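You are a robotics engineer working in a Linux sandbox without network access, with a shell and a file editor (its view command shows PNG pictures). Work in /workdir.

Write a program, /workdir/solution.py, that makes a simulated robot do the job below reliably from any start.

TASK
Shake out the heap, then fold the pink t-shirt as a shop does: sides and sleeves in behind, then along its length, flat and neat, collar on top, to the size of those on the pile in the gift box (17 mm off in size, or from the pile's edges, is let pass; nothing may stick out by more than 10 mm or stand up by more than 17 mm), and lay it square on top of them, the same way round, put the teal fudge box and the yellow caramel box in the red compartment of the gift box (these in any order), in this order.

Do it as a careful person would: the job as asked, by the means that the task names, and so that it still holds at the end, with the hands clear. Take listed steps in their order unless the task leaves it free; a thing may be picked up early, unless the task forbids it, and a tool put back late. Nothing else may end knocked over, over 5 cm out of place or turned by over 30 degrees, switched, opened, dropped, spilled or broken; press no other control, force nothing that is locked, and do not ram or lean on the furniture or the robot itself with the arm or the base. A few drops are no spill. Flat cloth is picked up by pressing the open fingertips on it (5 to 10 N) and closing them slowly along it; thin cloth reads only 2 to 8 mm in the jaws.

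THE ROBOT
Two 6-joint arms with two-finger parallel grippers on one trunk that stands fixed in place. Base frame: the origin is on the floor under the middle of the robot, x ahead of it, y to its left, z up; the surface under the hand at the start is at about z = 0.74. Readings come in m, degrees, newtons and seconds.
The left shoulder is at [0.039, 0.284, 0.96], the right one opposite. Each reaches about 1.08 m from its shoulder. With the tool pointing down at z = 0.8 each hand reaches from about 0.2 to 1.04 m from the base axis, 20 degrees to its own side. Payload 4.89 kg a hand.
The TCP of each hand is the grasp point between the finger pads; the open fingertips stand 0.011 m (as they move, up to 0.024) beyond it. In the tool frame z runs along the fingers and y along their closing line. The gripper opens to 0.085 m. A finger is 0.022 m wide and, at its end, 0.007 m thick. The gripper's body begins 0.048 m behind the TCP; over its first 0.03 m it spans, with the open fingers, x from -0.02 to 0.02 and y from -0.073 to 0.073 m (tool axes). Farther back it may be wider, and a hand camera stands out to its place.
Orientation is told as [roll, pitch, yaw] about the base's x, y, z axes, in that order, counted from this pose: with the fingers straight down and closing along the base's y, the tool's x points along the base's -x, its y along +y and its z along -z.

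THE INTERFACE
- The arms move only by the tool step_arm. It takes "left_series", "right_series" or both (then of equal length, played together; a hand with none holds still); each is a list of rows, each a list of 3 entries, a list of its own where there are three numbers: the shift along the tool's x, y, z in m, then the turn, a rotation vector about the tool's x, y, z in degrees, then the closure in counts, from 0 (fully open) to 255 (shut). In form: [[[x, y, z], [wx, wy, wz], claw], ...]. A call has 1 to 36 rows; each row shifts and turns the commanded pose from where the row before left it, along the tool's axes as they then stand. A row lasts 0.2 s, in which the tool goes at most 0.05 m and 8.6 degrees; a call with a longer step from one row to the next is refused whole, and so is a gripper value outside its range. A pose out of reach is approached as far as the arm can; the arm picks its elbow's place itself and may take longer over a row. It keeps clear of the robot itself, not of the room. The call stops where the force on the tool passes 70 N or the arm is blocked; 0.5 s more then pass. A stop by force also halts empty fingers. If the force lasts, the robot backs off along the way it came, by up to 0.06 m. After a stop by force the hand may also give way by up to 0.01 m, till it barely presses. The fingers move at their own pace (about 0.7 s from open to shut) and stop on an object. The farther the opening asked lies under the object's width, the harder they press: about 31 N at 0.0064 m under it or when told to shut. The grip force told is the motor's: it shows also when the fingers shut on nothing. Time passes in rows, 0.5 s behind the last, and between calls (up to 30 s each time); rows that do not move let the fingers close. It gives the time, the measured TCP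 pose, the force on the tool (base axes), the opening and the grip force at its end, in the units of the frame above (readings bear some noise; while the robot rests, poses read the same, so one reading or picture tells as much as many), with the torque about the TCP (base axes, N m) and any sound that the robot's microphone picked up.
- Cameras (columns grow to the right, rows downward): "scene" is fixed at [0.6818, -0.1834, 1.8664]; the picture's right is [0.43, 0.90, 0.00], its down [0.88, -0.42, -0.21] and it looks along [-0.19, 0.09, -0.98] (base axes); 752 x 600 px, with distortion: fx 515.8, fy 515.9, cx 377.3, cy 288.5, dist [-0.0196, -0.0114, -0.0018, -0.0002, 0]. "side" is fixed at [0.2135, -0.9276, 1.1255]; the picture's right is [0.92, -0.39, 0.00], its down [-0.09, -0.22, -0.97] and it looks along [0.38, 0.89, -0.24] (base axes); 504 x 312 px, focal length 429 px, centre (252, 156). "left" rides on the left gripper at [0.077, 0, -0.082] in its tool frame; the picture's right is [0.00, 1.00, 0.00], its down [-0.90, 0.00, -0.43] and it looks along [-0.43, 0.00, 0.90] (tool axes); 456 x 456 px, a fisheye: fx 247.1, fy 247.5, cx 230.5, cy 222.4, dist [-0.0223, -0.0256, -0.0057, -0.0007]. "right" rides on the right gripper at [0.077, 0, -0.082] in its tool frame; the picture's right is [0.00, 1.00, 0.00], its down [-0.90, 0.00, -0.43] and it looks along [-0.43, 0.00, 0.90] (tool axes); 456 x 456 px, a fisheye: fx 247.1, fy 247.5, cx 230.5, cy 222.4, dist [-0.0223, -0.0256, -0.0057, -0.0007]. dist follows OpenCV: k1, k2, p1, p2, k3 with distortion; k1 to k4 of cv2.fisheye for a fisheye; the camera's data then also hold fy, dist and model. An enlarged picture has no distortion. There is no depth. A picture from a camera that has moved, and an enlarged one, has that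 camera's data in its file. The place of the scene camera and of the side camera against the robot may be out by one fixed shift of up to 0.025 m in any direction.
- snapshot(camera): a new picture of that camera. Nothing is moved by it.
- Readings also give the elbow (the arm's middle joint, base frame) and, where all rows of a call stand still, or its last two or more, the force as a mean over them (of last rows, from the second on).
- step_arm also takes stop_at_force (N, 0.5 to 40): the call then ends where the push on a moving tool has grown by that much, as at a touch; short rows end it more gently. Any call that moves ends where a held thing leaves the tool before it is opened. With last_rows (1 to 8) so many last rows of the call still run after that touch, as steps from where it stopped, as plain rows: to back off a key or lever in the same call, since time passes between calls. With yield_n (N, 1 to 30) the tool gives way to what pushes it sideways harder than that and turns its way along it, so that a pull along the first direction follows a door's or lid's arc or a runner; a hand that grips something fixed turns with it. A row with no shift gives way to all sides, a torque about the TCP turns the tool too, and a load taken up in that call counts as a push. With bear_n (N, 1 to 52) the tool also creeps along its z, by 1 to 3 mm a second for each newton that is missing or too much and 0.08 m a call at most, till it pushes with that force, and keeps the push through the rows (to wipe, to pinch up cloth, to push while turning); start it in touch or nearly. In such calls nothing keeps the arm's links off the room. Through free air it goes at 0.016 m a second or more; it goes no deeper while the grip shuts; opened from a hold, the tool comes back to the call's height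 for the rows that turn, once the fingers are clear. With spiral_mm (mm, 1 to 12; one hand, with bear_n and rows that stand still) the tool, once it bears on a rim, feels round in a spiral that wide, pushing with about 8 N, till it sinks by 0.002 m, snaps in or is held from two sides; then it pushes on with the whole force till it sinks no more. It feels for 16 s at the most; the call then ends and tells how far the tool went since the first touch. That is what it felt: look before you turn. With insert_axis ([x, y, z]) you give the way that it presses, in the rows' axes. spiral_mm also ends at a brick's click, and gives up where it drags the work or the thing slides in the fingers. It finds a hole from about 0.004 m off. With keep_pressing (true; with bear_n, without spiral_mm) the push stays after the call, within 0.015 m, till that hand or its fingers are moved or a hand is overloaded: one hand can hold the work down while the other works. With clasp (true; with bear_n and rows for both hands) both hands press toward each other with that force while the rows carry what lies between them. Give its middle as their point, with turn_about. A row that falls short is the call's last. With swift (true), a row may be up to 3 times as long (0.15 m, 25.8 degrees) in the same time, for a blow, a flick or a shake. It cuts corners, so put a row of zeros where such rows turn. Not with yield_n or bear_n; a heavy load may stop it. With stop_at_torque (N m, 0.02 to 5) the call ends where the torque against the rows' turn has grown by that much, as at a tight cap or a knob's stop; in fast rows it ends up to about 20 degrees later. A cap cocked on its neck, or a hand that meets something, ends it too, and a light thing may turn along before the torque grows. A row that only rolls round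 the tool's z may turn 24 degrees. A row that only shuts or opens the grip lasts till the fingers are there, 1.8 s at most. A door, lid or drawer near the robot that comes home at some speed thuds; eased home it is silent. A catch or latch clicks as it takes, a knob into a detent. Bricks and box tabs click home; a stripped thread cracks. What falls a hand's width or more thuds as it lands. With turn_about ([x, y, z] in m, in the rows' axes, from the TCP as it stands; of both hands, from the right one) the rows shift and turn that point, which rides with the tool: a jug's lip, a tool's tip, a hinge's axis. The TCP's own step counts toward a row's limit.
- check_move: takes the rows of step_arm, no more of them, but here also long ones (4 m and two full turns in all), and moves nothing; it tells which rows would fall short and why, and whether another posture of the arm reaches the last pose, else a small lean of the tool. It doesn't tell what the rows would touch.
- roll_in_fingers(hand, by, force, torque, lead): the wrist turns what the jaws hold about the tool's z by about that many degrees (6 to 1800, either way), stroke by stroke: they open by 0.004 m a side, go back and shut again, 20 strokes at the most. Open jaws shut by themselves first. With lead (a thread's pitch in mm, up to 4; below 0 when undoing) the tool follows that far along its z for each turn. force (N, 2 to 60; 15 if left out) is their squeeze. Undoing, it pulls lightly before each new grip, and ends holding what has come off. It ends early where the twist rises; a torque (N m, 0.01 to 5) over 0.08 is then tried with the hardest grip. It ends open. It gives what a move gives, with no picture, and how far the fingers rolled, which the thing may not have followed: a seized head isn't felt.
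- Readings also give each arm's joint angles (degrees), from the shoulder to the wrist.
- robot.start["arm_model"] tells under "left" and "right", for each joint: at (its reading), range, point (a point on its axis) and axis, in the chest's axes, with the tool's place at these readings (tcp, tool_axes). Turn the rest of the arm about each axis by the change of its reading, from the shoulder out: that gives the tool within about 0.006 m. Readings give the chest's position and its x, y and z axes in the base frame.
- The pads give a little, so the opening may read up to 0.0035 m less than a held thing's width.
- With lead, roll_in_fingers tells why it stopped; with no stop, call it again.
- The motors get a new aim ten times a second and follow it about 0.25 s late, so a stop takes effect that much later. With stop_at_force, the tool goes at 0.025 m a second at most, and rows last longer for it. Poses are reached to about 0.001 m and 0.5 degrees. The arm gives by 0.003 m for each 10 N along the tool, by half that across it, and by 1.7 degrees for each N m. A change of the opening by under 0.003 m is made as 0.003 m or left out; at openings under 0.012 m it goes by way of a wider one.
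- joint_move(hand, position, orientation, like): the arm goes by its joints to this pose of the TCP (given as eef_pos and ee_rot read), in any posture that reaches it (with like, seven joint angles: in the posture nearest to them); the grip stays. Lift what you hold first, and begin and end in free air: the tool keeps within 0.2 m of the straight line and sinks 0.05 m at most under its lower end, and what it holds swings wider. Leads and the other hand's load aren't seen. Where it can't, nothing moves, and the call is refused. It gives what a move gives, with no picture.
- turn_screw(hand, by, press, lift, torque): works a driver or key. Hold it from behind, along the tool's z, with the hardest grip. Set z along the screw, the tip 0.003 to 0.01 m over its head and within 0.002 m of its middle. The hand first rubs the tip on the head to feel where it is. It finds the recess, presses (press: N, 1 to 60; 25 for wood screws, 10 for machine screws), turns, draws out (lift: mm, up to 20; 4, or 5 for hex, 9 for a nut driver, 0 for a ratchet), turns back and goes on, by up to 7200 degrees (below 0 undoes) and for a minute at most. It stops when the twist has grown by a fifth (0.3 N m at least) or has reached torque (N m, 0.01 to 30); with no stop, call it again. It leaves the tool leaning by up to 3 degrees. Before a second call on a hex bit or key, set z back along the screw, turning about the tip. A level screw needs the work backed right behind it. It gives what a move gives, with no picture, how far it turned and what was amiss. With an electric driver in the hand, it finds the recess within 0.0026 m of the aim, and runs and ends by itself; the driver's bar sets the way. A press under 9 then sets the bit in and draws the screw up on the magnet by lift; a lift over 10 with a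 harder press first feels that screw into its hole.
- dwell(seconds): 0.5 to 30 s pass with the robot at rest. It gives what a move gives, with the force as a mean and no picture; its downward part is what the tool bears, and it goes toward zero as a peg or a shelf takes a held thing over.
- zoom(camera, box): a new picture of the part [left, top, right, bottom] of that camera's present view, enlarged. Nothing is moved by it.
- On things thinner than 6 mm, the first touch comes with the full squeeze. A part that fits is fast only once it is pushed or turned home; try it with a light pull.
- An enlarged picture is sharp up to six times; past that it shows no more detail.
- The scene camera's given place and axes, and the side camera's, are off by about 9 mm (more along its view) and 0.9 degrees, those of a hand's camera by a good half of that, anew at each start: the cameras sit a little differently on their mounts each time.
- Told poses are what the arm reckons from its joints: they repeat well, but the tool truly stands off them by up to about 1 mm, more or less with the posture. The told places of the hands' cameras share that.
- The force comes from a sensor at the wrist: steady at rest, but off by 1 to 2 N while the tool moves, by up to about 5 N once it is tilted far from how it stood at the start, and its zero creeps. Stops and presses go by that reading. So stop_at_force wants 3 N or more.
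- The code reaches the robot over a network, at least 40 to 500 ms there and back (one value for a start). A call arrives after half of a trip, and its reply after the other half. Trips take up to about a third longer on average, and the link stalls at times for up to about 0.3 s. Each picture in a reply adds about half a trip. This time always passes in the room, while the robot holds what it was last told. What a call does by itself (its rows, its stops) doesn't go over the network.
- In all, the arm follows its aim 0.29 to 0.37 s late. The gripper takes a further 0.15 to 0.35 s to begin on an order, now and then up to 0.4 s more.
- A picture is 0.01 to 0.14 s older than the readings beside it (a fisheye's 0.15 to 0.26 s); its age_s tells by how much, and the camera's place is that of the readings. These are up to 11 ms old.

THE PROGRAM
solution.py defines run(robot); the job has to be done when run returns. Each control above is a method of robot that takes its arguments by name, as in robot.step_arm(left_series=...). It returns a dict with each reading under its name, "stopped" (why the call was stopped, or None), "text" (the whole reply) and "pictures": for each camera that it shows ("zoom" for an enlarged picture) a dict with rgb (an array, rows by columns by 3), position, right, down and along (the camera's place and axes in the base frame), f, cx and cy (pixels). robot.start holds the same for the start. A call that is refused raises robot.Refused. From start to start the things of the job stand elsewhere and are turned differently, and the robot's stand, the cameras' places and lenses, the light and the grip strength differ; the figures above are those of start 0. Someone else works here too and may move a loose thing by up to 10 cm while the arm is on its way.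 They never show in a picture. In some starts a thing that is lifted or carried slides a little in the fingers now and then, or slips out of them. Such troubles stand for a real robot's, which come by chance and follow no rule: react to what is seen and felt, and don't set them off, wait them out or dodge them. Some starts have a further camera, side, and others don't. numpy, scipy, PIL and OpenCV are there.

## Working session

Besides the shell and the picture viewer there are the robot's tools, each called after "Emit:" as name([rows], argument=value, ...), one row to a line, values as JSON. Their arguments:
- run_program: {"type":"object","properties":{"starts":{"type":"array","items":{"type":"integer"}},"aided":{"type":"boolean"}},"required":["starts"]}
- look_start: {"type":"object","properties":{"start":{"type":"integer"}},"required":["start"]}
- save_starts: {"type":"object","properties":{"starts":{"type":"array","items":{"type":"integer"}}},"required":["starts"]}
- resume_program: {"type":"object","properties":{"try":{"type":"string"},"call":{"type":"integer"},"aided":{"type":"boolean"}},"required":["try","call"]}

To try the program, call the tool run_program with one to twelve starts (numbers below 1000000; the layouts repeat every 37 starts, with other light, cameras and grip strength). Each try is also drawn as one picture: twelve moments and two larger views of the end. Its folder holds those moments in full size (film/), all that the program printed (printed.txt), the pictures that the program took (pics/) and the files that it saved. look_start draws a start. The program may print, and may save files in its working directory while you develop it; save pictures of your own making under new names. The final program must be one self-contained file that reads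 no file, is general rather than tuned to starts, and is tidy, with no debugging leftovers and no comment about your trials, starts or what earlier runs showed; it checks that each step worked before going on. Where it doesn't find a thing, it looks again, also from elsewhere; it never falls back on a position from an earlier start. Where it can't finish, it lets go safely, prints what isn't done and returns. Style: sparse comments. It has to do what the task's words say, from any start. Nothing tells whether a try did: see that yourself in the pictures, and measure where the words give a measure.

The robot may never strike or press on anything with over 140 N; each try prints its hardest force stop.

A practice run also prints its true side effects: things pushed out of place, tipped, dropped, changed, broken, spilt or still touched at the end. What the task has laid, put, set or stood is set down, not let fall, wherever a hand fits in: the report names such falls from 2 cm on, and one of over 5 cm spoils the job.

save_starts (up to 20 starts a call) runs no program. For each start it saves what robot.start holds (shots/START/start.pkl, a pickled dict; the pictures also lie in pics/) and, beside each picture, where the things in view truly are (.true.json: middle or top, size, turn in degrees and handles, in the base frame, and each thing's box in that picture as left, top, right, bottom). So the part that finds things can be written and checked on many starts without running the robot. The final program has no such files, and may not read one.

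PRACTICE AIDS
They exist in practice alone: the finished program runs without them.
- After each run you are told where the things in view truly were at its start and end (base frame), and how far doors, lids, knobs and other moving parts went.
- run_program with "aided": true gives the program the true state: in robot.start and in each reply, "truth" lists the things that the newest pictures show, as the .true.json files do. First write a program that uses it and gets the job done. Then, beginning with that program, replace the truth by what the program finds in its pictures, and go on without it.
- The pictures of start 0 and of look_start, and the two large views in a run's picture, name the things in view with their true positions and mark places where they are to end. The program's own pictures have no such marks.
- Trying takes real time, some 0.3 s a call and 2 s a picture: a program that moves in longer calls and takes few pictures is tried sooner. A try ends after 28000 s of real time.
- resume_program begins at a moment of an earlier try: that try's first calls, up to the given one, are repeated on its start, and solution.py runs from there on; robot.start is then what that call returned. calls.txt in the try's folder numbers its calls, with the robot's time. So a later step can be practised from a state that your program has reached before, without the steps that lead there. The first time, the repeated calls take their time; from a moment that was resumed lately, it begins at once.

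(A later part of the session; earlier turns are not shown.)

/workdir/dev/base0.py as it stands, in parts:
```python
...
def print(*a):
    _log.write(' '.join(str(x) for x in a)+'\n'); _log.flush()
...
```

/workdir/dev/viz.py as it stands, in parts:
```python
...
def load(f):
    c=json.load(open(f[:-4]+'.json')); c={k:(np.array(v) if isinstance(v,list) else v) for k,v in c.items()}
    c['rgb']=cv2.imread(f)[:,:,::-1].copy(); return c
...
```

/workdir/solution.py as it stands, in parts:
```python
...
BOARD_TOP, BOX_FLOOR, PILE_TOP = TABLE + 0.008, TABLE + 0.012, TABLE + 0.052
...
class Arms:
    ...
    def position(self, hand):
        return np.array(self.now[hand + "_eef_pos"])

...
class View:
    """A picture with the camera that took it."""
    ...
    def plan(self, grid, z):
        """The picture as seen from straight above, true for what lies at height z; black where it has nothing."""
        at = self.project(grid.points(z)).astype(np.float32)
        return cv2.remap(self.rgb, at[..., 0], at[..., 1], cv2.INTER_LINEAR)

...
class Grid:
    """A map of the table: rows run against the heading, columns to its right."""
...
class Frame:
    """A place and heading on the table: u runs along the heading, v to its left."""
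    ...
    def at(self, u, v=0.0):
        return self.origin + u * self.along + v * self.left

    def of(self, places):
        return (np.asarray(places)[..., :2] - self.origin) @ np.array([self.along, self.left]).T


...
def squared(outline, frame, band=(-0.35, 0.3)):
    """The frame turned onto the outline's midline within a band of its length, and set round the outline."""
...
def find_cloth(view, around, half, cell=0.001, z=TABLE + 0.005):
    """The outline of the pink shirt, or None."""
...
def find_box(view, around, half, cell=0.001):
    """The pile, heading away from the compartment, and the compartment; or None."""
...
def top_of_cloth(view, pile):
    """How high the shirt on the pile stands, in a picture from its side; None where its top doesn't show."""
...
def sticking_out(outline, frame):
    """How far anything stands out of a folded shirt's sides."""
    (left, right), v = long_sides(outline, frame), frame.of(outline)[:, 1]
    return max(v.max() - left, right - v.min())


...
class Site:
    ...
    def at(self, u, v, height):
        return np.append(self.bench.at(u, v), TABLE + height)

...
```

Emit:
run_program(starts=[20,21,22,23,24,25,26,27,28,29,30,31], aided=false)

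```text
start 20: the program ran to its end; ended at 316 s after 150 calls; force stops 0; side effects: none; picture: runs/057_start20/film.png
truly, at the start (base frame, m): pink t-shirt middle [0.786, -0.374, 0.772], its own corners (two of the hem, then the upper outer ends) [[0.77, -0.451, 0.741], [0.781, -0.379, 0.741], [0.894, -0.351, 0.741], [0.697, -0.407, 0.741]], the middle of its top edge [0.829, -0.299, 0.745], 21% lying open; teal fudge box middle [0.464, 0.273, 0.76], turned 48.0 degrees; red compartment of the gift box top [0.558, 0.254, 0.752], turned -84.0 degrees; yellow caramel box middle [0.486, 0.186, 0.76], turned -84.0 degrees; folded white t-shirt middle [0.72, 0.271, 0.783], turned -83.0 degrees; brown gift box middle [0.693, 0.269, 0.762], turned -84.0 degrees; present board middle [0.661, 0.266, 0.744], turned -84.0 degrees; folded red t-shirt middle [0.728, 0.277, 0.762], turned -84.0 degrees
truly, at the end (base frame, m): pink t-shirt middle [0.72, 0.27, 0.806], its own corners (two of the hem, then the upper outer ends) [[0.824, 0.359, 0.805], [0.83, 0.243, 0.805], [0.762, 0.276, 0.8], [0.759, 0.245, 0.809]], the middle of its top edge [0.82, 0.277, 0.801], 25% lying open; teal fudge box middle [0.551, 0.31, 0.764], turned 97.0 degrees; red compartment of the gift box top [0.558, 0.254, 0.752], turned -84.0 degrees; yellow caramel box middle [0.562, 0.199, 0.764], turned -84.0 degrees

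start 21: the program ran to its end; ended at 267 s after 132 calls; force stops 0; side effects: none; picture: runs/057_start21/film.png
truly, at the start (base frame, m): pink t-shirt middle [0.728, -0.391, 0.772], its own corners (two of the hem, then the upper outer ends) [[0.713, -0.469, 0.741], [0.723, -0.397, 0.741], [0.836, -0.368, 0.741], [0.64, -0.425, 0.741]], the middle of its top edge [0.771, -0.316, 0.745], 21% lying open; teal fudge box middle [0.373, 0.27, 0.76], turned -88.0 degrees; red compartment of the gift box top [0.459, 0.238, 0.752], turned -89.0 degrees; yellow caramel box middle [0.383, 0.176, 0.76], turned -89.0 degrees; folded white t-shirt middle [0.623, 0.241, 0.783], turned -88.0 degrees; folded red t-shirt middle [0.631, 0.242, 0.762], turned -89.0 degrees; brown gift box middle [0.595, 0.241, 0.762], turned -89.0 degrees; present board middle [0.563, 0.24, 0.744], turned -89.0 degrees
truly, at the end (base frame, m): pink t-shirt middle [0.617, 0.247, 0.805], its own corners (two of the hem, then the upper outer ends) [[0.721, 0.293, 0.799], [0.72, 0.235, 0.8], [0.63, 0.287, 0.809], [0.644, 0.199, 0.814]], the middle of its top edge [0.728, 0.253, 0.795], 26% lying open; teal fudge box middle [0.457, 0.295, 0.764], turned -88.0 degrees; red compartment of the gift box top [0.459, 0.238, 0.752], turned -89.0 degrees; yellow caramel box middle [0.461, 0.183, 0.764], turned -89.0 degrees; folded white t-shirt middle [0.622, 0.241, 0.783], turned -88.0 degrees; present board middle [0.563, 0.24, 0.744], turned -89.0 degrees; brown gift box middle [0.595, 0.241, 0.762], turned -89.0 degrees; folded red t-shirt middle [0.631, 0.242, 0.762], turned -89.0 degrees

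start 22: the program ran to its end; ended at 965 s after 409 calls; force stops 0; side effects: none; picture: runs/057_start22/film.png
truly, at the start (base frame, m): pink t-shirt middle [0.682, -0.321, 0.772], its own corners (two of the hem, then the upper outer ends) [[0.706, -0.397, 0.741], [0.68, -0.329, 0.741], [0.766, -0.249, 0.741], [0.621, -0.394, 0.741]], the middle of its top edge [0.684, -0.235, 0.745], 20% lying open; teal fudge box middle [0.367, 0.424, 0.76], turned -13.0 degrees; red compartment of the gift box top [0.459, 0.353, 0.752], turned -91.0 degrees; yellow caramel box middle [0.347, 0.313, 0.759], turned 94.0 degrees; folded white t-shirt middle [0.622, 0.35, 0.783], turned -90.0 degrees; folded red t-shirt middle [0.629, 0.35, 0.762], turned -91.0 degrees; brown gift box middle [0.595, 0.351, 0.762], turned -91.0 degrees; present board middle [0.563, 0.352, 0.744], turned -91.0 degrees
truly, at the end (base frame, m): pink t-shirt middle [0.615, 0.351, 0.805], its own corners (two of the hem, then the upper outer ends) [[0.724, 0.401, 0.802], [0.721, 0.318, 0.797], [0.638, 0.378, 0.808], [0.65, 0.339, 0.804]], the middle of its top edge [0.719, 0.362, 0.801], 27% lying open; teal fudge box middle [0.458, 0.295, 0.764], turned 90.0 degrees; red compartment of the gift box top [0.459, 0.352, 0.752], turned -91.0 degrees; yellow caramel box middle [0.466, 0.406, 0.764], turned 91.0 degrees; folded white t-shirt middle [0.622, 0.349, 0.783], turned -90.0 degrees; present board middle [0.563, 0.351, 0.744], turned -91.0 degrees; brown gift box middle [0.595, 0.351, 0.762], turned -91.0 degrees; folded red t-shirt middle [0.628, 0.349, 0.762], turned -91.0 degrees
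Shaking the shirt out again: it isn't folded to size.
Shaking the shirt out again: it doesn't open out.
Shaking the shirt out again: it lies face up.
Shaking the shirt out again: it isn't folded to size.
Shaking the shirt out again: it doesn't hang by both cuffs.
Shaking the shirt out again: it doesn't open out.
Stopped, as the compartment is nowhere to be seen. Not done: packing the yellow caramel box.

start 23: the program ran to its end; ended at 1033 s after 454 calls; force stops 0; side effects: none; picture: runs/057_start23/film.png
truly, at the start (base frame, m): pink t-shirt middle [0.955, -0.345, 0.772], its own corners (two of the hem, then the upper outer ends) [[0.969, -0.423, 0.741], [0.953, -0.352, 0.741], [1.047, -0.284, 0.741], [0.886, -0.409, 0.741]], the middle of its top edge [0.968, -0.259, 0.745], 20% lying open; teal fudge box middle [0.64, 0.309, 0.76], turned -97.0 degrees; red compartment of the gift box top [0.71, 0.239, 0.752], turned -97.0 degrees; yellow caramel box middle [0.625, 0.19, 0.76], turned -97.0 degrees; folded white t-shirt middle [0.872, 0.217, 0.783], turned -97.0 degrees; present board middle [0.813, 0.226, 0.744], turned -97.0 degrees; brown gift box middle [0.845, 0.222, 0.762], turned -97.0 degrees; folded red t-shirt middle [0.877, 0.211, 0.762], turned -98.0 degrees
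truly, at the end (base frame, m): pink t-shirt middle [0.868, 0.219, 0.808], its own corners (two of the hem, then the upper outer ends) [[0.841, 0.243, 0.798], [0.944, 0.2, 0.795], [0.932, 0.161, 0.803], [0.916, 0.18, 0.814]], the middle of its top edge [0.985, 0.201, 0.794], 26% lying open; teal fudge box middle [0.718, 0.294, 0.764], turned -98.0 degrees; red compartment of the gift box top [0.71, 0.239, 0.752], turned -97.0 degrees; yellow caramel box middle [0.703, 0.183, 0.764], turned -97.0 degrees
Shaking the shirt out again: the fingers closed on nothing.
Shaking the shirt out again: it doesn't open out.
Shaking the shirt out again: it doesn't hang by both cuffs.
Shaking the shirt out again: it isn't folded to size.
Shaking the shirt out again: it doesn't hang by both cuffs.
Shaking the shirt out again: it doesn't hang by both cuffs.
Shaking the shirt out again: it lies face up.

start 24: the program ran to its end; ended at 274 s after 128 calls; force stops 0; side effects: none; picture: runs/057_start24/film.png
truly, at the start (base frame, m): pink t-shirt middle [0.697, -0.348, 0.772], its own corners (two of the hem, then the upper outer ends) [[0.68, -0.425, 0.741], [0.692, -0.353, 0.741], [0.805, -0.326, 0.741], [0.608, -0.381, 0.741]], the middle of its top edge [0.741, -0.273, 0.745], 21% lying open; teal fudge box middle [0.336, 0.35, 0.76], turned -93.0 degrees; red compartment of the gift box top [0.411, 0.287, 0.752], turned -93.0 degrees; yellow caramel box middle [0.33, 0.23, 0.76], turned -93.0 degrees; folded white t-shirt middle [0.574, 0.278, 0.783], turned -92.0 degrees; folded red t-shirt middle [0.58, 0.276, 0.762], turned -93.0 degrees; brown gift box middle [0.547, 0.28, 0.762], turned -93.0 degrees; present board middle [0.515, 0.282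, 0.744], turned -93.0 degrees; red checked napkin middle [0.693, 0.713, 0.76], its own corners [[0.588, 0.736, 0.741], [0.643, 0.662, 0.741], [0.654, 0.633, 0.741], [0.805, 0.783, 0.741]], 26% lying open
truly, at the end (base frame, m): pink t-shirt middle [0.566, 0.274, 0.806], its own corners (two of the hem, then the upper outer ends) [[0.676, 0.337, 0.799], [0.654, 0.227, 0.798], [0.557, 0.249, 0.809], [0.598, 0.257, 0.809]], the middle of its top edge [0.682, 0.259, 0.795], 28% lying open; teal fudge box middle [0.412, 0.341, 0.764], turned -92.0 degrees; red compartment of the gift box top [0.411, 0.287, 0.752], turned -93.0 degrees; yellow caramel box middle [0.409, 0.229, 0.764], turned -92.0 degrees; folded white t-shirt middle [0.574, 0.278, 0.783], turned -92.0 degrees; brown gift box middle [0.547, 0.28, 0.762], turned -93.0 degrees; present board middle [0.515, 0.282, 0.744], turned -93.0 degrees; folded red t-shirt middle [0.58, 0.276, 0.762], turned -93.0 degrees

start 25: the program ran to its end; ended at 895 s after 382 calls; force stops 0; side effects: none; picture: runs/057_start25/film.png
truly, at the start (base frame, m): pink t-shirt middle [0.797, -0.348, 0.772], its own corners (two of the hem, then the upper outer ends) [[0.822, -0.423, 0.741], [0.795, -0.355, 0.741], [0.88, -0.274, 0.741], [0.737, -0.421, 0.741]], the middle of its top edge [0.797, -0.261, 0.745], 20% lying open; teal fudge box middle [0.407, 0.407, 0.76], turned 84.0 degrees; red compartment of the gift box top [0.503, 0.313, 0.752], turned -92.0 degrees; yellow caramel box middle [0.422, 0.255, 0.76], turned -92.0 degrees; folded white t-shirt middle [0.666, 0.306, 0.783], turned -92.0 degrees; folded red t-shirt middle [0.672, 0.305, 0.762], turned -92.0 degrees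; brown gift box middle [0.639, 0.308, 0.762], turned -92.0 degrees; present board middle [0.606, 0.309, 0.744], turned -92.0 degrees
truly, at the end (base frame, m): pink t-shirt middle [0.662, 0.306, 0.806], its own corners (two of the hem, then the upper outer ends) [[0.781, 0.356, 0.806], [0.756, 0.271, 0.802], [0.712, 0.262, 0.81], [0.713, 0.344, 0.802]], the middle of its top edge [0.769, 0.289, 0.801], 26% lying open; teal fudge box middle [0.504, 0.368, 0.764], turned 88.0 degrees; red compartment of the gift box top [0.503, 0.313, 0.752], turned -92.0 degrees; yellow caramel box middle [0.5, 0.257, 0.764], turned -92.0 degrees; folded white t-shirt middle [0.665, 0.306, 0.783], turned -92.0 degrees; present board middle [0.606, 0.309, 0.744], turned -92.0 degrees; brown gift box middle [0.639, 0.308, 0.762], turned -92.0 degrees; folded red t-shirt middle [0.672, 0.304, 0.762], turned -92.0 degrees
Shaking the shirt out again: it isn't folded to size.
Shaking the shirt out again: it doesn't open out.
Shaking the shirt out again: it doesn't hang by both cuffs.
Shaking the shirt out again: it lies face up.

start 26: the program ran to its end; ended at 1574 s after 658 calls; force stops 0; side effects: none; picture: runs/057_start26/film.png
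truly, at the start (base frame, m): pink t-shirt middle [0.644, -0.42, 0.772], its own corners (two of the hem, then the upper outer ends) [[0.595, -0.483, 0.741], [0.637, -0.423, 0.741], [0.751, -0.448, 0.741], [0.55, -0.411, 0.741]], the middle of its top edge [0.716, -0.372, 0.745], 21% lying open; teal fudge box middle [0.864, 0.277, 0.76], turned 104.0 degrees; red compartment of the gift box top [0.902, 0.182, 0.752], turned -135.0 degrees; yellow caramel box middle [0.804, 0.195, 0.76], turned -135.0 degrees
truly, at the end (base frame, m): pink t-shirt middle [1.009, 0.069, 0.805], its own corners (two of the hem, then the upper outer ends) [[1.178, 0.069, 0.8], [1.04, -0.036, 0.805], [1.042, 0.008, 0.802], [0.995, 0.019, 0.816]], the middle of its top edge [1.08, -0.006, 0.797], 29% lying open; teal fudge box middle [0.865, 0.277, 0.76], turned 104.0 degrees; red compartment of the gift box top [0.902, 0.183, 0.752], turned -135.0 degrees; yellow caramel box middle [0.804, 0.195, 0.76], turned -135.0 degrees
Shaking the shirt out again: it isn't folded neatly.
Shaking the shirt out again: it doesn't open out.
Shaking the shirt out again: it doesn't hang by both cuffs.
Shaking the shirt out again: it isn't folded to size.
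Shaking the shirt out again: it doesn't open out.
Shaking the shirt out again: it doesn't hang by both cuffs.
Shaking the shirt out again: it isn't folded to size.
Shaking the shirt out again: it doesn't open out.
Shaking the shirt out again: it doesn't hang by both cuffs.
Shaking the shirt out again: it doesn't hang by both cuffs.
Shaking the shirt out again: it doesn't hang by both cuffs.
Stopped, as it isn't folded to size. Not done: folding the shirt and laying it on the pile, packing the teal fudge box, packing the yellow caramel box.

start 27: the program ran to its end; ended at 899 s after 400 calls; force stops 0; side effects: none; picture: runs/057_start27/film.png
truly, at the start (base frame, m): pink t-shirt middle [0.601, -0.327, 0.772], its own corners (two of the hem, then the upper outer ends) [[0.537, -0.373, 0.741], [0.594, -0.328, 0.741], [0.696, -0.384, 0.741], [0.514, -0.291, 0.741]], the middle of its top edge [0.684, -0.302, 0.745], 21% lying open; teal fudge box middle [0.842, 0.383, 0.76], turned 149.0 degrees; red compartment of the gift box top [0.865, 0.284, 0.752], turned -135.0 degrees; yellow caramel box middle [0.779, 0.317, 0.76], turned 17.0 degrees
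truly, at the end (base frame, m): pink t-shirt middle [0.536, -0.161, 0.75], its own corners (two of the hem, then the upper outer ends) [[0.621, -0.028, 0.742], [0.562, 0.054, 0.743], [0.672, -0.152, 0.749], [0.49, -0.3, 0.741]], the middle of its top edge [0.522, -0.298, 0.746], 45% lying open; teal fudge box middle [0.842, 0.383, 0.76], turned 149.0 degrees; red compartment of the gift box top [0.865, 0.284, 0.752], turned -135.0 degrees; yellow caramel box middle [0.779, 0.317, 0.76], turned 17.0 degrees
Shaking the shirt out again: it isn't folded to size.
Shaking the shirt out again: it doesn't open out.
Shaking the shirt out again: it doesn't hang by both cuffs.
Shaking the shirt out again: something sticks out of the folded sides.
Shaking the shirt out again: it doesn't hang by both cuffs.
Shaking the shirt out again: it doesn't hang by both cuffs.
Shaking the shirt out again: it doesn't hang by both cuffs.
Shaking the shirt out again: it doesn't hang by both cuffs.
Shaking the shirt out again: it doesn't hang by both cuffs.
Shaking the shirt out again: it doesn't hang by both cuffs.
Shaking the shirt out again: it doesn't hang by both cuffs.
Stopped, as it doesn't hang by both cuffs. Not done: folding the shirt and laying it on the pile, packing the teal fudge box, packing the yellow caramel box.

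start 28: the program ran to its end; ended at 671 s after 305 calls; force stops 0; side effects: none; picture: runs/057_start28/film.png
truly, at the start (base frame, m): pink t-shirt middle [0.57, -0.755, 0.772], its own corners (two of the hem, then the upper outer ends) [[0.523, -0.819, 0.741], [0.562, -0.758, 0.741], [0.677, -0.78, 0.741], [0.475, -0.748, 0.741]], the middle of its top edge [0.641, -0.705, 0.745], 20% lying open; teal fudge box middle [0.869, -0.046, 0.76], turned -146.0 degrees; red compartment of the gift box top [0.864, -0.145, 0.752], turned -146.0 degrees; yellow caramel box middle [0.77, -0.113, 0.76], turned -146.0 degrees
truly, at the end (base frame, m): pink t-shirt middle [0.541, -0.697, 0.759], its own corners (two of the hem, then the upper outer ends) [[0.508, -0.682, 0.742], [0.501, -0.842, 0.744], [0.59, -0.707, 0.741], [0.511, -0.502, 0.749]], the middle of its top edge [0.656, -0.67, 0.743], 35% lying open; teal fudge box middle [0.869, -0.046, 0.76], turned -146.0 degrees; red compartment of the gift box top [0.864, -0.145, 0.752], turned -146.0 degrees; yellow caramel box middle [0.77, -0.113, 0.76], turned -146.0 degrees
Shaking the shirt out again: an arm was stopped.
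Shaking the shirt out again: an arm was stopped.
Shaking the shirt out again: an arm was stopped.
Shaking the shirt out again: an arm was stopped.
Shaking the shirt out again: an arm was stopped.
Shaking the shirt out again: an arm was stopped.
Shaking the shirt out again: an arm was stopped.
Shaking the shirt out again: it doesn't open out.
Shaking the shirt out again: a hand didn't get to the cloth.
Shaking the shirt out again: a hand didn't get to the cloth.
Shaking the shirt out again: a hand didn't get to the cloth.
Stopped, as a hand didn't get to the cloth. Not done: folding the shirt and laying it on the pile, packing the teal fudge box, packing the yellow caramel box.

start 29: the program ran to its end; ended at 950 s after 426 calls; force stops 0; side effects: none; picture: runs/057_start29/film.png
truly, at the start (base frame, m): pink t-shirt middle [0.615, -0.343, 0.772], its own corners (two of the hem, then the upper outer ends) [[0.647, -0.416, 0.741], [0.614, -0.351, 0.741], [0.69, -0.263, 0.741], [0.562, -0.422, 0.741]], the middle of its top edge [0.607, -0.257, 0.745], 20% lying open; teal fudge box middle [0.332, 0.392, 0.76], turned -96.0 degrees; red compartment of the gift box top [0.404, 0.324, 0.752], turned -96.0 degrees; yellow caramel box middle [0.32, 0.272, 0.76], turned -96.0 degrees; folded white t-shirt middle [0.566, 0.305, 0.783], turned -96.0 degrees; folded red t-shirt middle [0.572, 0.3, 0.762], turned -96.0 degrees; brown gift box middle [0.539, 0.309, 0.762], turned -96.0 degrees; present board middle [0.507, 0.313, 0.744], turned -96.0 degrees
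truly, at the end (base frame, m): pink t-shirt middle [0.569, -0.27, 0.76], its own corners (two of the hem, then the upper outer ends) [[0.525, -0.099, 0.746], [0.667, -0.16, 0.742], [0.541, -0.21, 0.777], [0.557, -0.228, 0.75]], the middle of its top edge [0.478, -0.388, 0.752], 30% lying open; teal fudge box middle [0.332, 0.392, 0.76], turned -96.0 degrees; red compartment of the gift box top [0.404, 0.324, 0.752], turned -96.0 degrees; yellow caramel box middle [0.32, 0.272, 0.76], turned -96.0 degrees; folded white t-shirt middle [0.566, 0.305, 0.783], turned -96.0 degrees; brown gift box middle [0.539, 0.309, 0.762], turned -96.0 degrees; present board middle [0.507, 0.313, 0.744], turned -96.0 degrees; folded red t-shirt middle [0.572, 0.3, 0.762], turned -97.0 degrees
Shaking the shirt out again: it doesn't lie flat.
Shaking the shirt out again: its hem doesn't lie open.
Shaking the shirt out again: it doesn't hang by both cuffs.
Shaking the shirt out again: it lies face up.
Shaking the shirt out again: it doesn't lie flat.
Shaking the shirt out again: it doesn't open out.
Shaking the shirt out again: it doesn't hang by both cuffs.
Shaking the shirt out again: it doesn't open out.
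Shaking the shirt out again: it doesn't hang by both cuffs.
Shaking the shirt out again: it doesn't hang by both cuffs.
Shaking the shirt out again: it doesn't lie square on the pile.
Stopped, as it doesn't open out. Not done: folding the shirt and laying it on the pile, packing the teal fudge box, packing the yellow caramel box.

start 30: the program ran to its end; ended at 1524 s after 644 calls; force stops 0; side effects: none; picture: runs/057_start30/film.png
truly, at the start (base frame, m): pink t-shirt middle [0.762, -0.655, 0.772], its own corners (two of the hem, then the upper outer ends) [[0.798, -0.725, 0.741], [0.761, -0.662, 0.741], [0.832, -0.57, 0.741], [0.713, -0.736, 0.741]], the middle of its top edge [0.748, -0.569, 0.745], 21% lying open; teal fudge box middle [0.421, -0.005, 0.76], turned 91.0 degrees; red compartment of the gift box top [0.51, -0.027, 0.752], turned -84.0 degrees; yellow caramel box middle [0.437, -0.094, 0.76], turned -84.0 degrees; folded white t-shirt middle [0.672, -0.012, 0.783], turned -84.0 degrees; brown gift box middle [0.645, -0.014, 0.762], turned -84.0 degrees; present board middle [0.613, -0.017, 0.744], turned -84.0 degrees; folded red t-shirt middle [0.68, -0.007, 0.762], turned -85.0 degrees
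truly, at the end (base frame, m): pink t-shirt middle [0.588, -0.451, 0.744], its own corners (two of the hem, then the upper outer ends) [[0.812, -0.283, 0.742], [0.804, -0.591, 0.741], [0.461, -0.662, 0.755], [0.469, -0.217, 0.749]], the middle of its top edge [0.397, -0.464, 0.742], 95% lying open; teal fudge box middle [0.421, -0.005, 0.76], turned 91.0 degrees; red compartment of the gift box top [0.51, -0.027, 0.752], turned -84.0 degrees; yellow caramel box middle [0.437, -0.094, 0.76], turned -84.0 degrees
Shaking the shirt out again: the fingers closed on nothing.
Shaking the shirt out again: it lies face up.
Shaking the shirt out again: the fingers closed on nothing.
Shaking the shirt out again: it lies face up.
Shaking the shirt out again: the arms can't both get at it.
Shaking the shirt out again: the arms can't both get at it.
Shaking the shirt out again: the fingers closed on nothing.
Shaking the shirt out again: it lies face up.
Shaking the shirt out again: the fingers closed on nothing.
Shaking the shirt out again: it doesn't hang by both cuffs.
Shaking the shirt out again: it lies face up.
Stopped, as the arms can't both get at it. Not done: folding the shirt and laying it on the pile, packing the teal fudge box, packing the yellow caramel box.

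start 31: the program ran to its end; ended at 598 s after 322 calls; force stops 0; side effects: none; picture: runs/057_start31/film.png
truly, at the start (base frame, m): pink t-shirt middle [0.644, -0.648, 0.772], its own corners (two of the hem, then the upper outer ends) [[0.672, -0.722, 0.741], [0.643, -0.655, 0.741], [0.725, -0.572, 0.741], [0.587, -0.722, 0.741]], the middle of its top edge [0.642, -0.561, 0.745], 20% lying open; teal fudge box middle [0.329, -0.029, 0.76], turned -155.0 degrees; red compartment of the gift box top [0.406, -0.121, 0.752], turned -97.0 degrees; yellow caramel box middle [0.32, -0.146, 0.76], turned -88.0 degrees; folded white t-shirt middle [0.567, -0.143, 0.783], turned -97.0 degrees; folded red t-shirt middle [0.573, -0.149, 0.762], turned -98.0 degrees; brown gift box middle [0.541, -0.138, 0.762], turned -97.0 degrees; present board middle [0.508, -0.134, 0.744], turned -97.0 degrees
truly, at the end (base frame, m): pink t-shirt middle [0.554, -0.683, 0.754], its own corners (two of the hem, then the upper outer ends) [[0.487, -0.689, 0.742], [0.466, -0.494, 0.749], [0.663, -0.504, 0.747], [0.502, -0.77, 0.741]], the middle of its top edge [0.602, -0.699, 0.742], 40% lying open; teal fudge box middle [0.329, -0.029, 0.76], turned -155.0 degrees; red compartment of the gift box top [0.406, -0.121, 0.752], turned -97.0 degrees; yellow caramel box middle [0.32, -0.146, 0.76], turned -88.0 degrees; red checked napkin middle [0.693, 0.413, 0.76], its own corners [[0.588, 0.437, 0.741], [0.643, 0.362, 0.741], [0.654, 0.334, 0.741], [0.804, 0.483, 0.741]], 26% lying open
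Shaking the shirt out again: the fingers closed on nothing.
Shaking the shirt out again: it doesn't open out.
Shaking the shirt out again: a hand didn't get to the cloth.
Shaking the shirt out again: a hand didn't get to the cloth.
Shaking the shirt out again: a hand didn't get to the cloth.
Shaking the shirt out again: a hand didn't get to the cloth.
Shaking the shirt out again: a hand didn't get to the cloth.
Shaking the shirt out again: a hand didn't get to the cloth.
Shaking the shirt out again: a hand didn't get to the cloth.
Shaking the shirt out again: a hand didn't get to the cloth.
Shaking the shirt out again: a hand didn't get to the cloth.
Stopped, as a hand didn't get to the cloth. Not done: folding the shirt and laying it on the pile, packing the teal fudge box, packing the yellow caramel box.
```

```bash
cd /workdir; for r in runs/057_start*; do echo $r $(ls $r/pics | wc -l) $(stat -c %y $r/printed.txt | cut -c12-19); done; ls runs/057_start31/pics | head -20; cat runs/057_start31/pics/$(ls runs/057_start31/pics | grep json | head -1) | head -c 600
```

```text
runs/057_start20 72 08:30:10
runs/057_start21 70 08:30:08
runs/057_start22 164 10:01:15
runs/057_start23 172 09:53:52
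runs/057_start24 66 08:30:09
runs/057_start25 152 09:37:44
runs/057_start26 256 11:12:22
runs/057_start27 154 10:04:03
runs/057_start28 138 09:29:18
runs/057_start29 172 10:10:13
runs/057_start30 238 11:06:40
runs/057_start31 168 08:59:35
000_left.json
000_left.png
000_right.json
000_right.png
000_scene.json
000_scene.png
000_side.json
000_side.png
002_left.json
002_left.png
003_right.json
003_right.png
006_left.json
006_left.png
007_right.json
007_right.png
009_left.json
009_left.png
010_right.json
010_right.png
{"position": [0.4822, -0.055, 1.1534], "right": [-0.0015, 1.0, 0.0002], "down": [0.9024, 0.0013, 0.431], "along": [0.431, 0.0009, -0.9024], "f": 247.1, "cx": 230.5, "cy": 222.4, "fy": 247.5, "dist": [-0.0223, -0.0256, -0.0057, -0.0007], "model": "fisheye", "age_s": 0.182}
```

Emit:
save_starts(starts=[28,30,31])

```text
shots/28: start.pkl, pics/000_scene.true.json, pics/000_right.true.json, pics/000_left.true.json, pics/000_side.true.json
shots/30: start.pkl, pics/000_scene.true.json, pics/000_right.true.json, pics/000_left.true.json, pics/000_side.true.json
shots/31: start.pkl, pics/000_scene.true.json, pics/000_right.true.json, pics/000_left.true.json, pics/000_side.true.json
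```

Emit:
save_starts(starts=[32,33,34,35,36])

```text
shots/32: start.pkl, pics/000_scene.true.json, pics/000_right.true.json, pics/000_left.true.json, pics/000_side.true.json
shots/33: start.pkl, pics/000_scene.true.json, pics/000_right.true.json, pics/000_left.true.json, pics/000_side.true.json
shots/34: start.pkl, pics/000_scene.true.json, pics/000_right.true.json, pics/000_left.true.json, pics/000_side.true.json
shots/35: start.pkl, pics/000_scene.true.json, pics/000_right.true.json, pics/000_left.true.json, pics/000_side.true.json
shots/36: start.pkl, pics/000_scene.true.json, pics/000_right.true.json, pics/000_left.true.json, pics/000_side.true.json
```

```bash
cd /workdir && cat > /tmp/t.py <<'EOF'
import json,glob,cv2,numpy as np
ims=[]
for i in (28,30,31,32,33,34,35,36):
    T={}
    for f in glob.glob(f'shots/{i}/pics/*.true.json'):
        for t in json.load(open(f))['things']: T.setdefault(t['name'],t)
    print(i,'; '.join(f"{n[:14]} {np.round(t.get('centre',t.get('top'))[:2],2).tolist()} {t.get('yaw','')}" for n,t in T.items() if not any(k in n for k in ('red t','board','brown','yellow'))))
    im=cv2.resize(cv2.imread(f'shots/{i}/pics/000_scene.png'),(470,375)); cv2.putText(im,str(i),(4,22),0,.8,(0,0,255),2); ims.append(im)
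cv2.imwrite('dev/v.jpg',np.vstack([np.hstack(ims[:4]),np.hstack(ims[4:])]),[1,85])
# failed shake-outs
ims=[]
for s in (27,):
    fs=sorted(glob.glob(f'runs/057_start{s}/pics/*.png'))[24:]
    for f in fs[:45]:
        im=cv2.resize(cv2.imread(f),(210,210),interpolation=cv2.INTER_AREA); cv2.putText(im,f.split('/')[-1][:5],(2,16),0,.55,(0,255,255),2); ims.append(im)
ims+=[ims[0]*0]*(-len(ims)%9)
cv2.imwrite('dev/w.jpg',np.vstack([np.hstack(ims[i:i+9]) for i in range(0,len(ims),9)]),[1,85])
EOF
python3 /tmp/t.py
```

```text
28 pink t-shirt [0.57, -0.76] ; teal fudge box [0.87, -0.05] -146.0; red compartmen [0.86, -0.14] -146.0
30 pink t-shirt [0.76, -0.66] ; teal fudge box [0.42, -0.0] 91.0; red compartmen [0.51, -0.03] -84.0; folded white t [0.67, -0.01] -84.0
31 pink t-shirt [0.64, -0.65] ; teal fudge box [0.33, -0.03] -155.0; red compartmen [0.41, -0.12] -97.0; folded white t [0.57, -0.14] -97.0
32 pink t-shirt [0.79, -0.38] ; teal fudge box [0.43, 0.31] -93.0; red compartmen [0.5, 0.25] -93.0; folded white t [0.66, 0.24] -93.0
33 pink t-shirt [0.76, -0.41] ; teal fudge box [0.47, 0.32] -85.0; red compartmen [0.56, 0.26] -85.0; folded white t [0.72, 0.28] -85.0
34 pink t-shirt [0.62, -0.27] ; teal fudge box [0.34, 0.41] -95.0; red compartmen [0.41, 0.34] -95.0; folded white t [0.57, 0.33] -94.0
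35 pink t-shirt [0.89, -0.47] ; teal fudge box [0.52, 0.17] -110.0; red compartmen [0.6, 0.14] -88.0; folded white t [0.77, 0.14] -88.0
36 pink t-shirt [0.62, -0.33] ; teal fudge box [0.33, 0.34] -92.0; red compartmen [0.4, 0.28] -92.0; folded white t [0.57, 0.27] -92.0
```

View /workdir/dev/v.jpg

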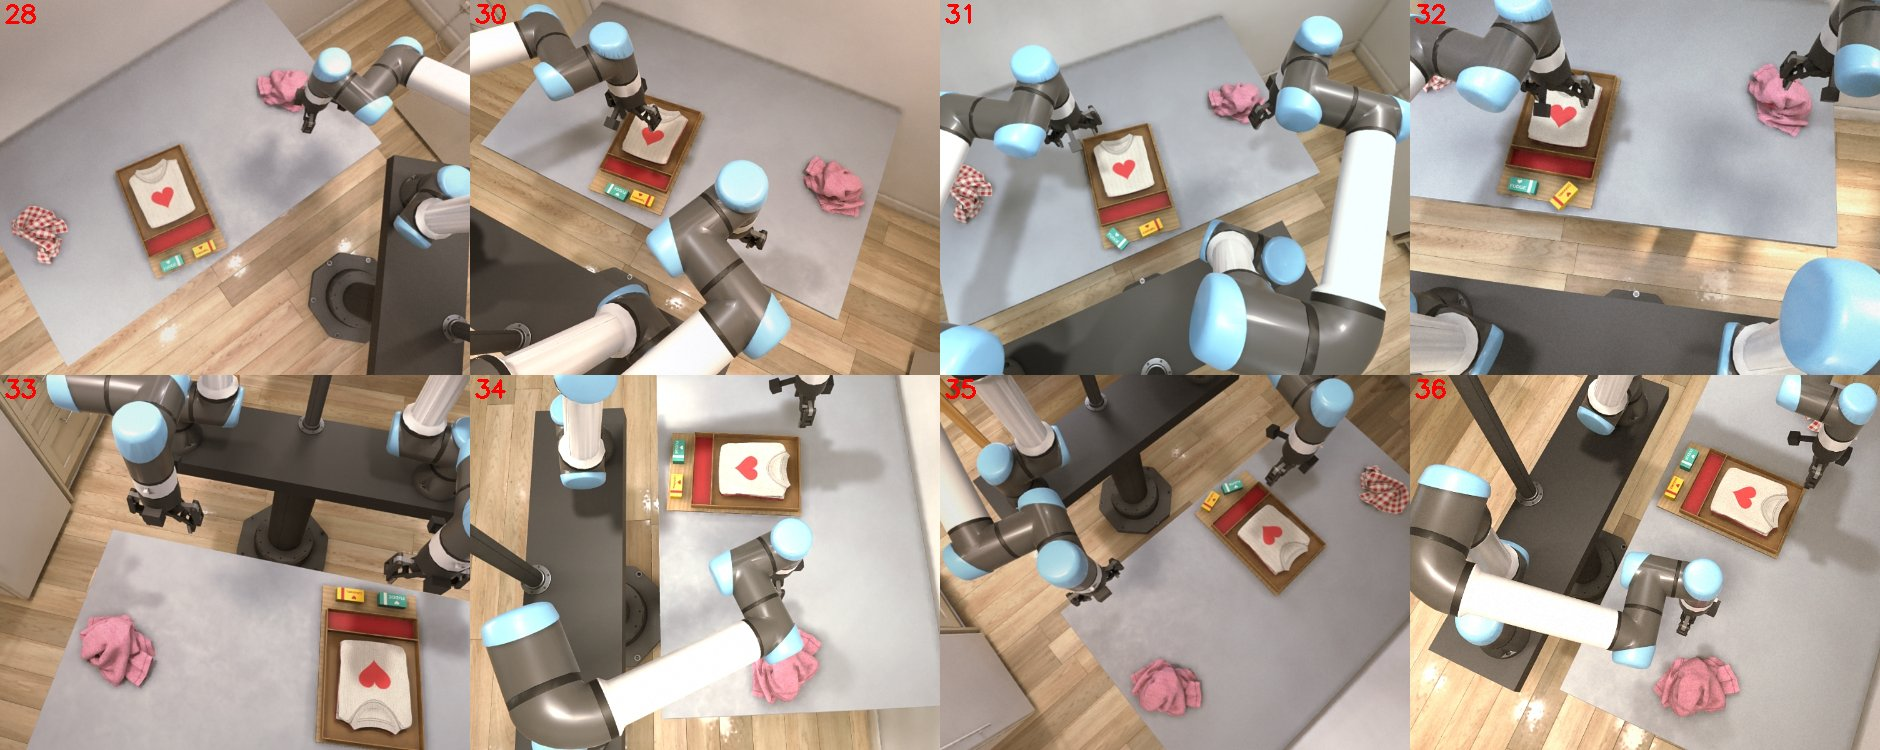

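View /workdir/dev/w.jpg

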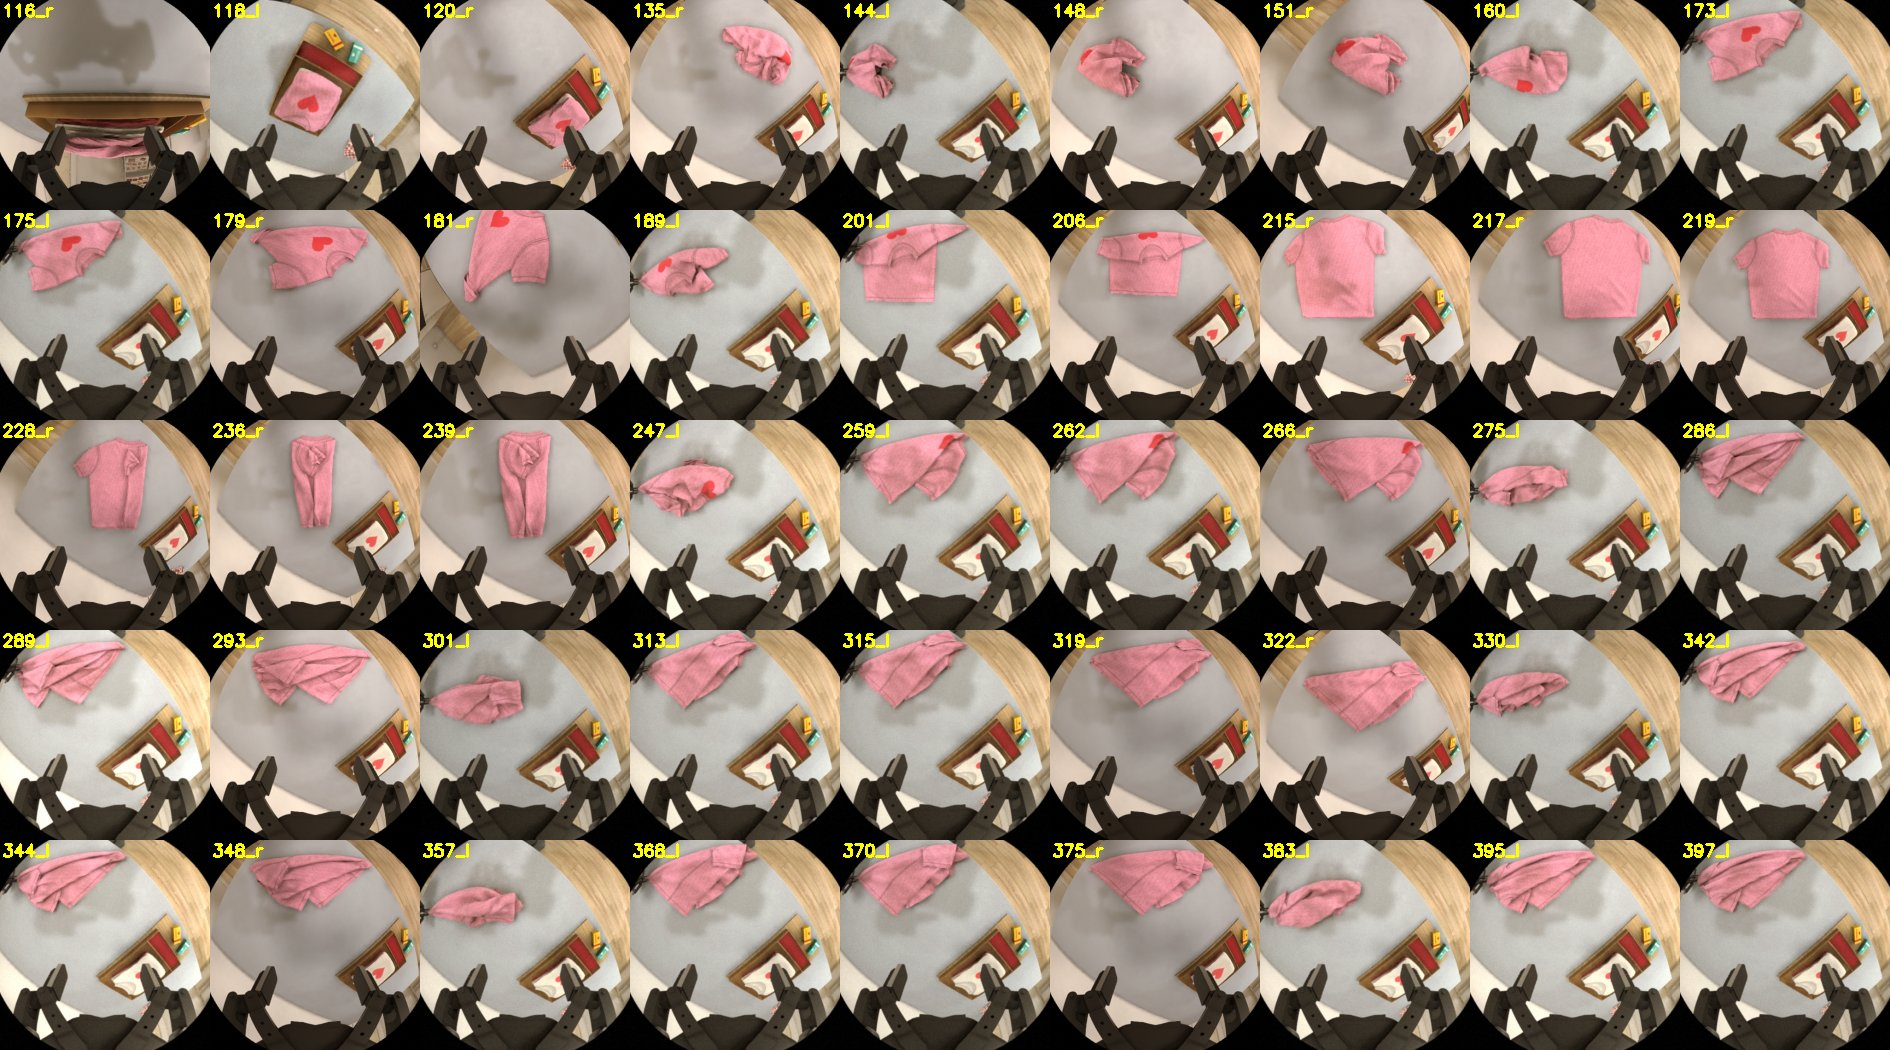

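```bash
cd /workdir && cat > /tmp/t.py <<'EOF'
import json,glob,cv2,numpy as np
exec(open('solution.py').read())
P={20:(.72,.271,7),21:(.622,.241,2),22:(.622,.35,0),23:(.872,.217,-7),24:(.574,.278,-2),25:(.665,.306,-2),26:(1.017,.066,-44),27:(.98,.168,-44),29:(.566,.305,-6)}
def V(f):
    d=json.load(open(f[:-4]+'.json')); d['rgb']=cv2.imread(f)[:,:,::-1]; return View(d)
ims=[]
for s,(x,y,w) in P.items():
    pile=Frame((x,y),w,.229,.189); fs=sorted(glob.glob(f'runs/057_start{s}/pics/*_[lr]*.png')); sc=1; ref=None
    for i,f in enumerate(fs[2:],2):
        v=V(f)
        if 'right' in f and v.position[2]<0.9:
            if i+1<len(fs) and 'left' in fs[i+1]:
                top=top_of_cloth(v,pile); u=V(fs[i+1]); o=find_cloth(u,pile.origin,.3,z=PILE_TOP+.016)
                for g in fs[:i][::-1]:
                    ref='left' in g and find_box(V(g),pile.origin,.32)
                    if ref: break
                p=ref[0]; k=.229/p.length*.5+.189/p.width*.5; b=squared(o,p); q=p.of(o)*k
                off=np.array([q[:,0].max(),-q[:,0].min(),q[:,1].max(),-q[:,1].min()])-[.1145,.1145,.0945,.0945]
                print(s,fs[i+1][-12:-9],'size %.0f x %.0f'%(1e3*(k*b.length+.003),1e3*(k*b.width+.003)),'out %.0f'%(1e3*sticking_out(o,b)),(1e3*off).round(),'top',top and round(top,3),'k %.3f'%k)
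                im=u.plan(Grid(p.at(-.03),(.17,.135),.001,p.yaw),PILE_TOP+.016)[:,:,::-1].copy(); cv2.putText(im,f'{s} {fs[i+1][-12:-9]}',(2,16),0,.55,(0,0,0),2); ims.append(cv2.resize(im,(230,290)))
ims+=[ims[0]*0]*(-len(ims)%8)
cv2.imwrite('dev/v.jpg',np.vstack([np.hstack(ims[i:i+8]) for i in range(0,len(ims),8)]),[1,85])
ims=[]
for s,a,n in ((29,14,40),(25,24,20)):
    for f in sorted(glob.glob(f'runs/057_start{s}/pics/*.png'))[a:a+n]:
        im=cv2.resize(cv2.imread(f)[:300,50:406],(190,160),interpolation=cv2.INTER_AREA); cv2.putText(im,f.split('/')[-1][:5],(2,16),0,.55,(0,255,255),2); ims.append(im)
cv2.imwrite('dev/w.jpg',np.vstack([np.hstack(ims[i:i+10]) for i in range(0,len(ims),10)]),[1,85])
EOF
timeout 100 python3 /tmp/t.py
```

```text
20 152 size 235 x 194 out 11 [ 3. -5.  9. -4.] top 0.833 k 1.000
21 118 size 228 x 188 out 6 [  1.  -4.   8. -11.] top 0.826 k 0.996
22 119 size 229 x 204 out 5 [-2.  1. 15. -4.] top 0.829 k 1.003
22 279 size 235 x 206 out 9 [ 2.  4. 17. -4.] top 0.829 k 1.002
22 418 size 230 x 203 out 13 [-2.  4. 13. -4.] top 0.829 k 1.005
23 259 size 263 x 181 out 7 [ 8. 10.  8. 16.] top 0.832 k 1.037
23 482 size 234 x 190 out 8 [ 3. -6.  4.  2.] top 0.83 k 1.040
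24 120 size 232 x 199 out 8 [ 1. -0. -0.  7.] top 0.83 k 1.000
25 118 size 229 x 208 out 7 [ 2. -5. 11.  6.] top 0.823 k 1.026
25 406 size 229 x 183 out 3 [ 3. -1. -1. -2.] top 0.823 k 1.027
26 127 size 228 x 215 out 16 [-1. -3. 14.  9.] top 0.832 k 1.015
26 312 size 250 x 214 out 11 [12.  5. 17.  5.] top 0.833 k 1.020
26 451 size 233 x 214 out 11 [ 7. -6. 10. 12.] top 0.829 k 1.019
26 719 size 234 x 226 out 17 [ 2.  6. 14. 18.] top 0.831 k 1.017
27 118 size 229 x 211 out 10 [-6.  2. 12.  7.] top 0.83 k 1.030
29 450 size 231 x 187 out 6 [ 9. -5.  7. -2.] top 0.826 k 1.034
```

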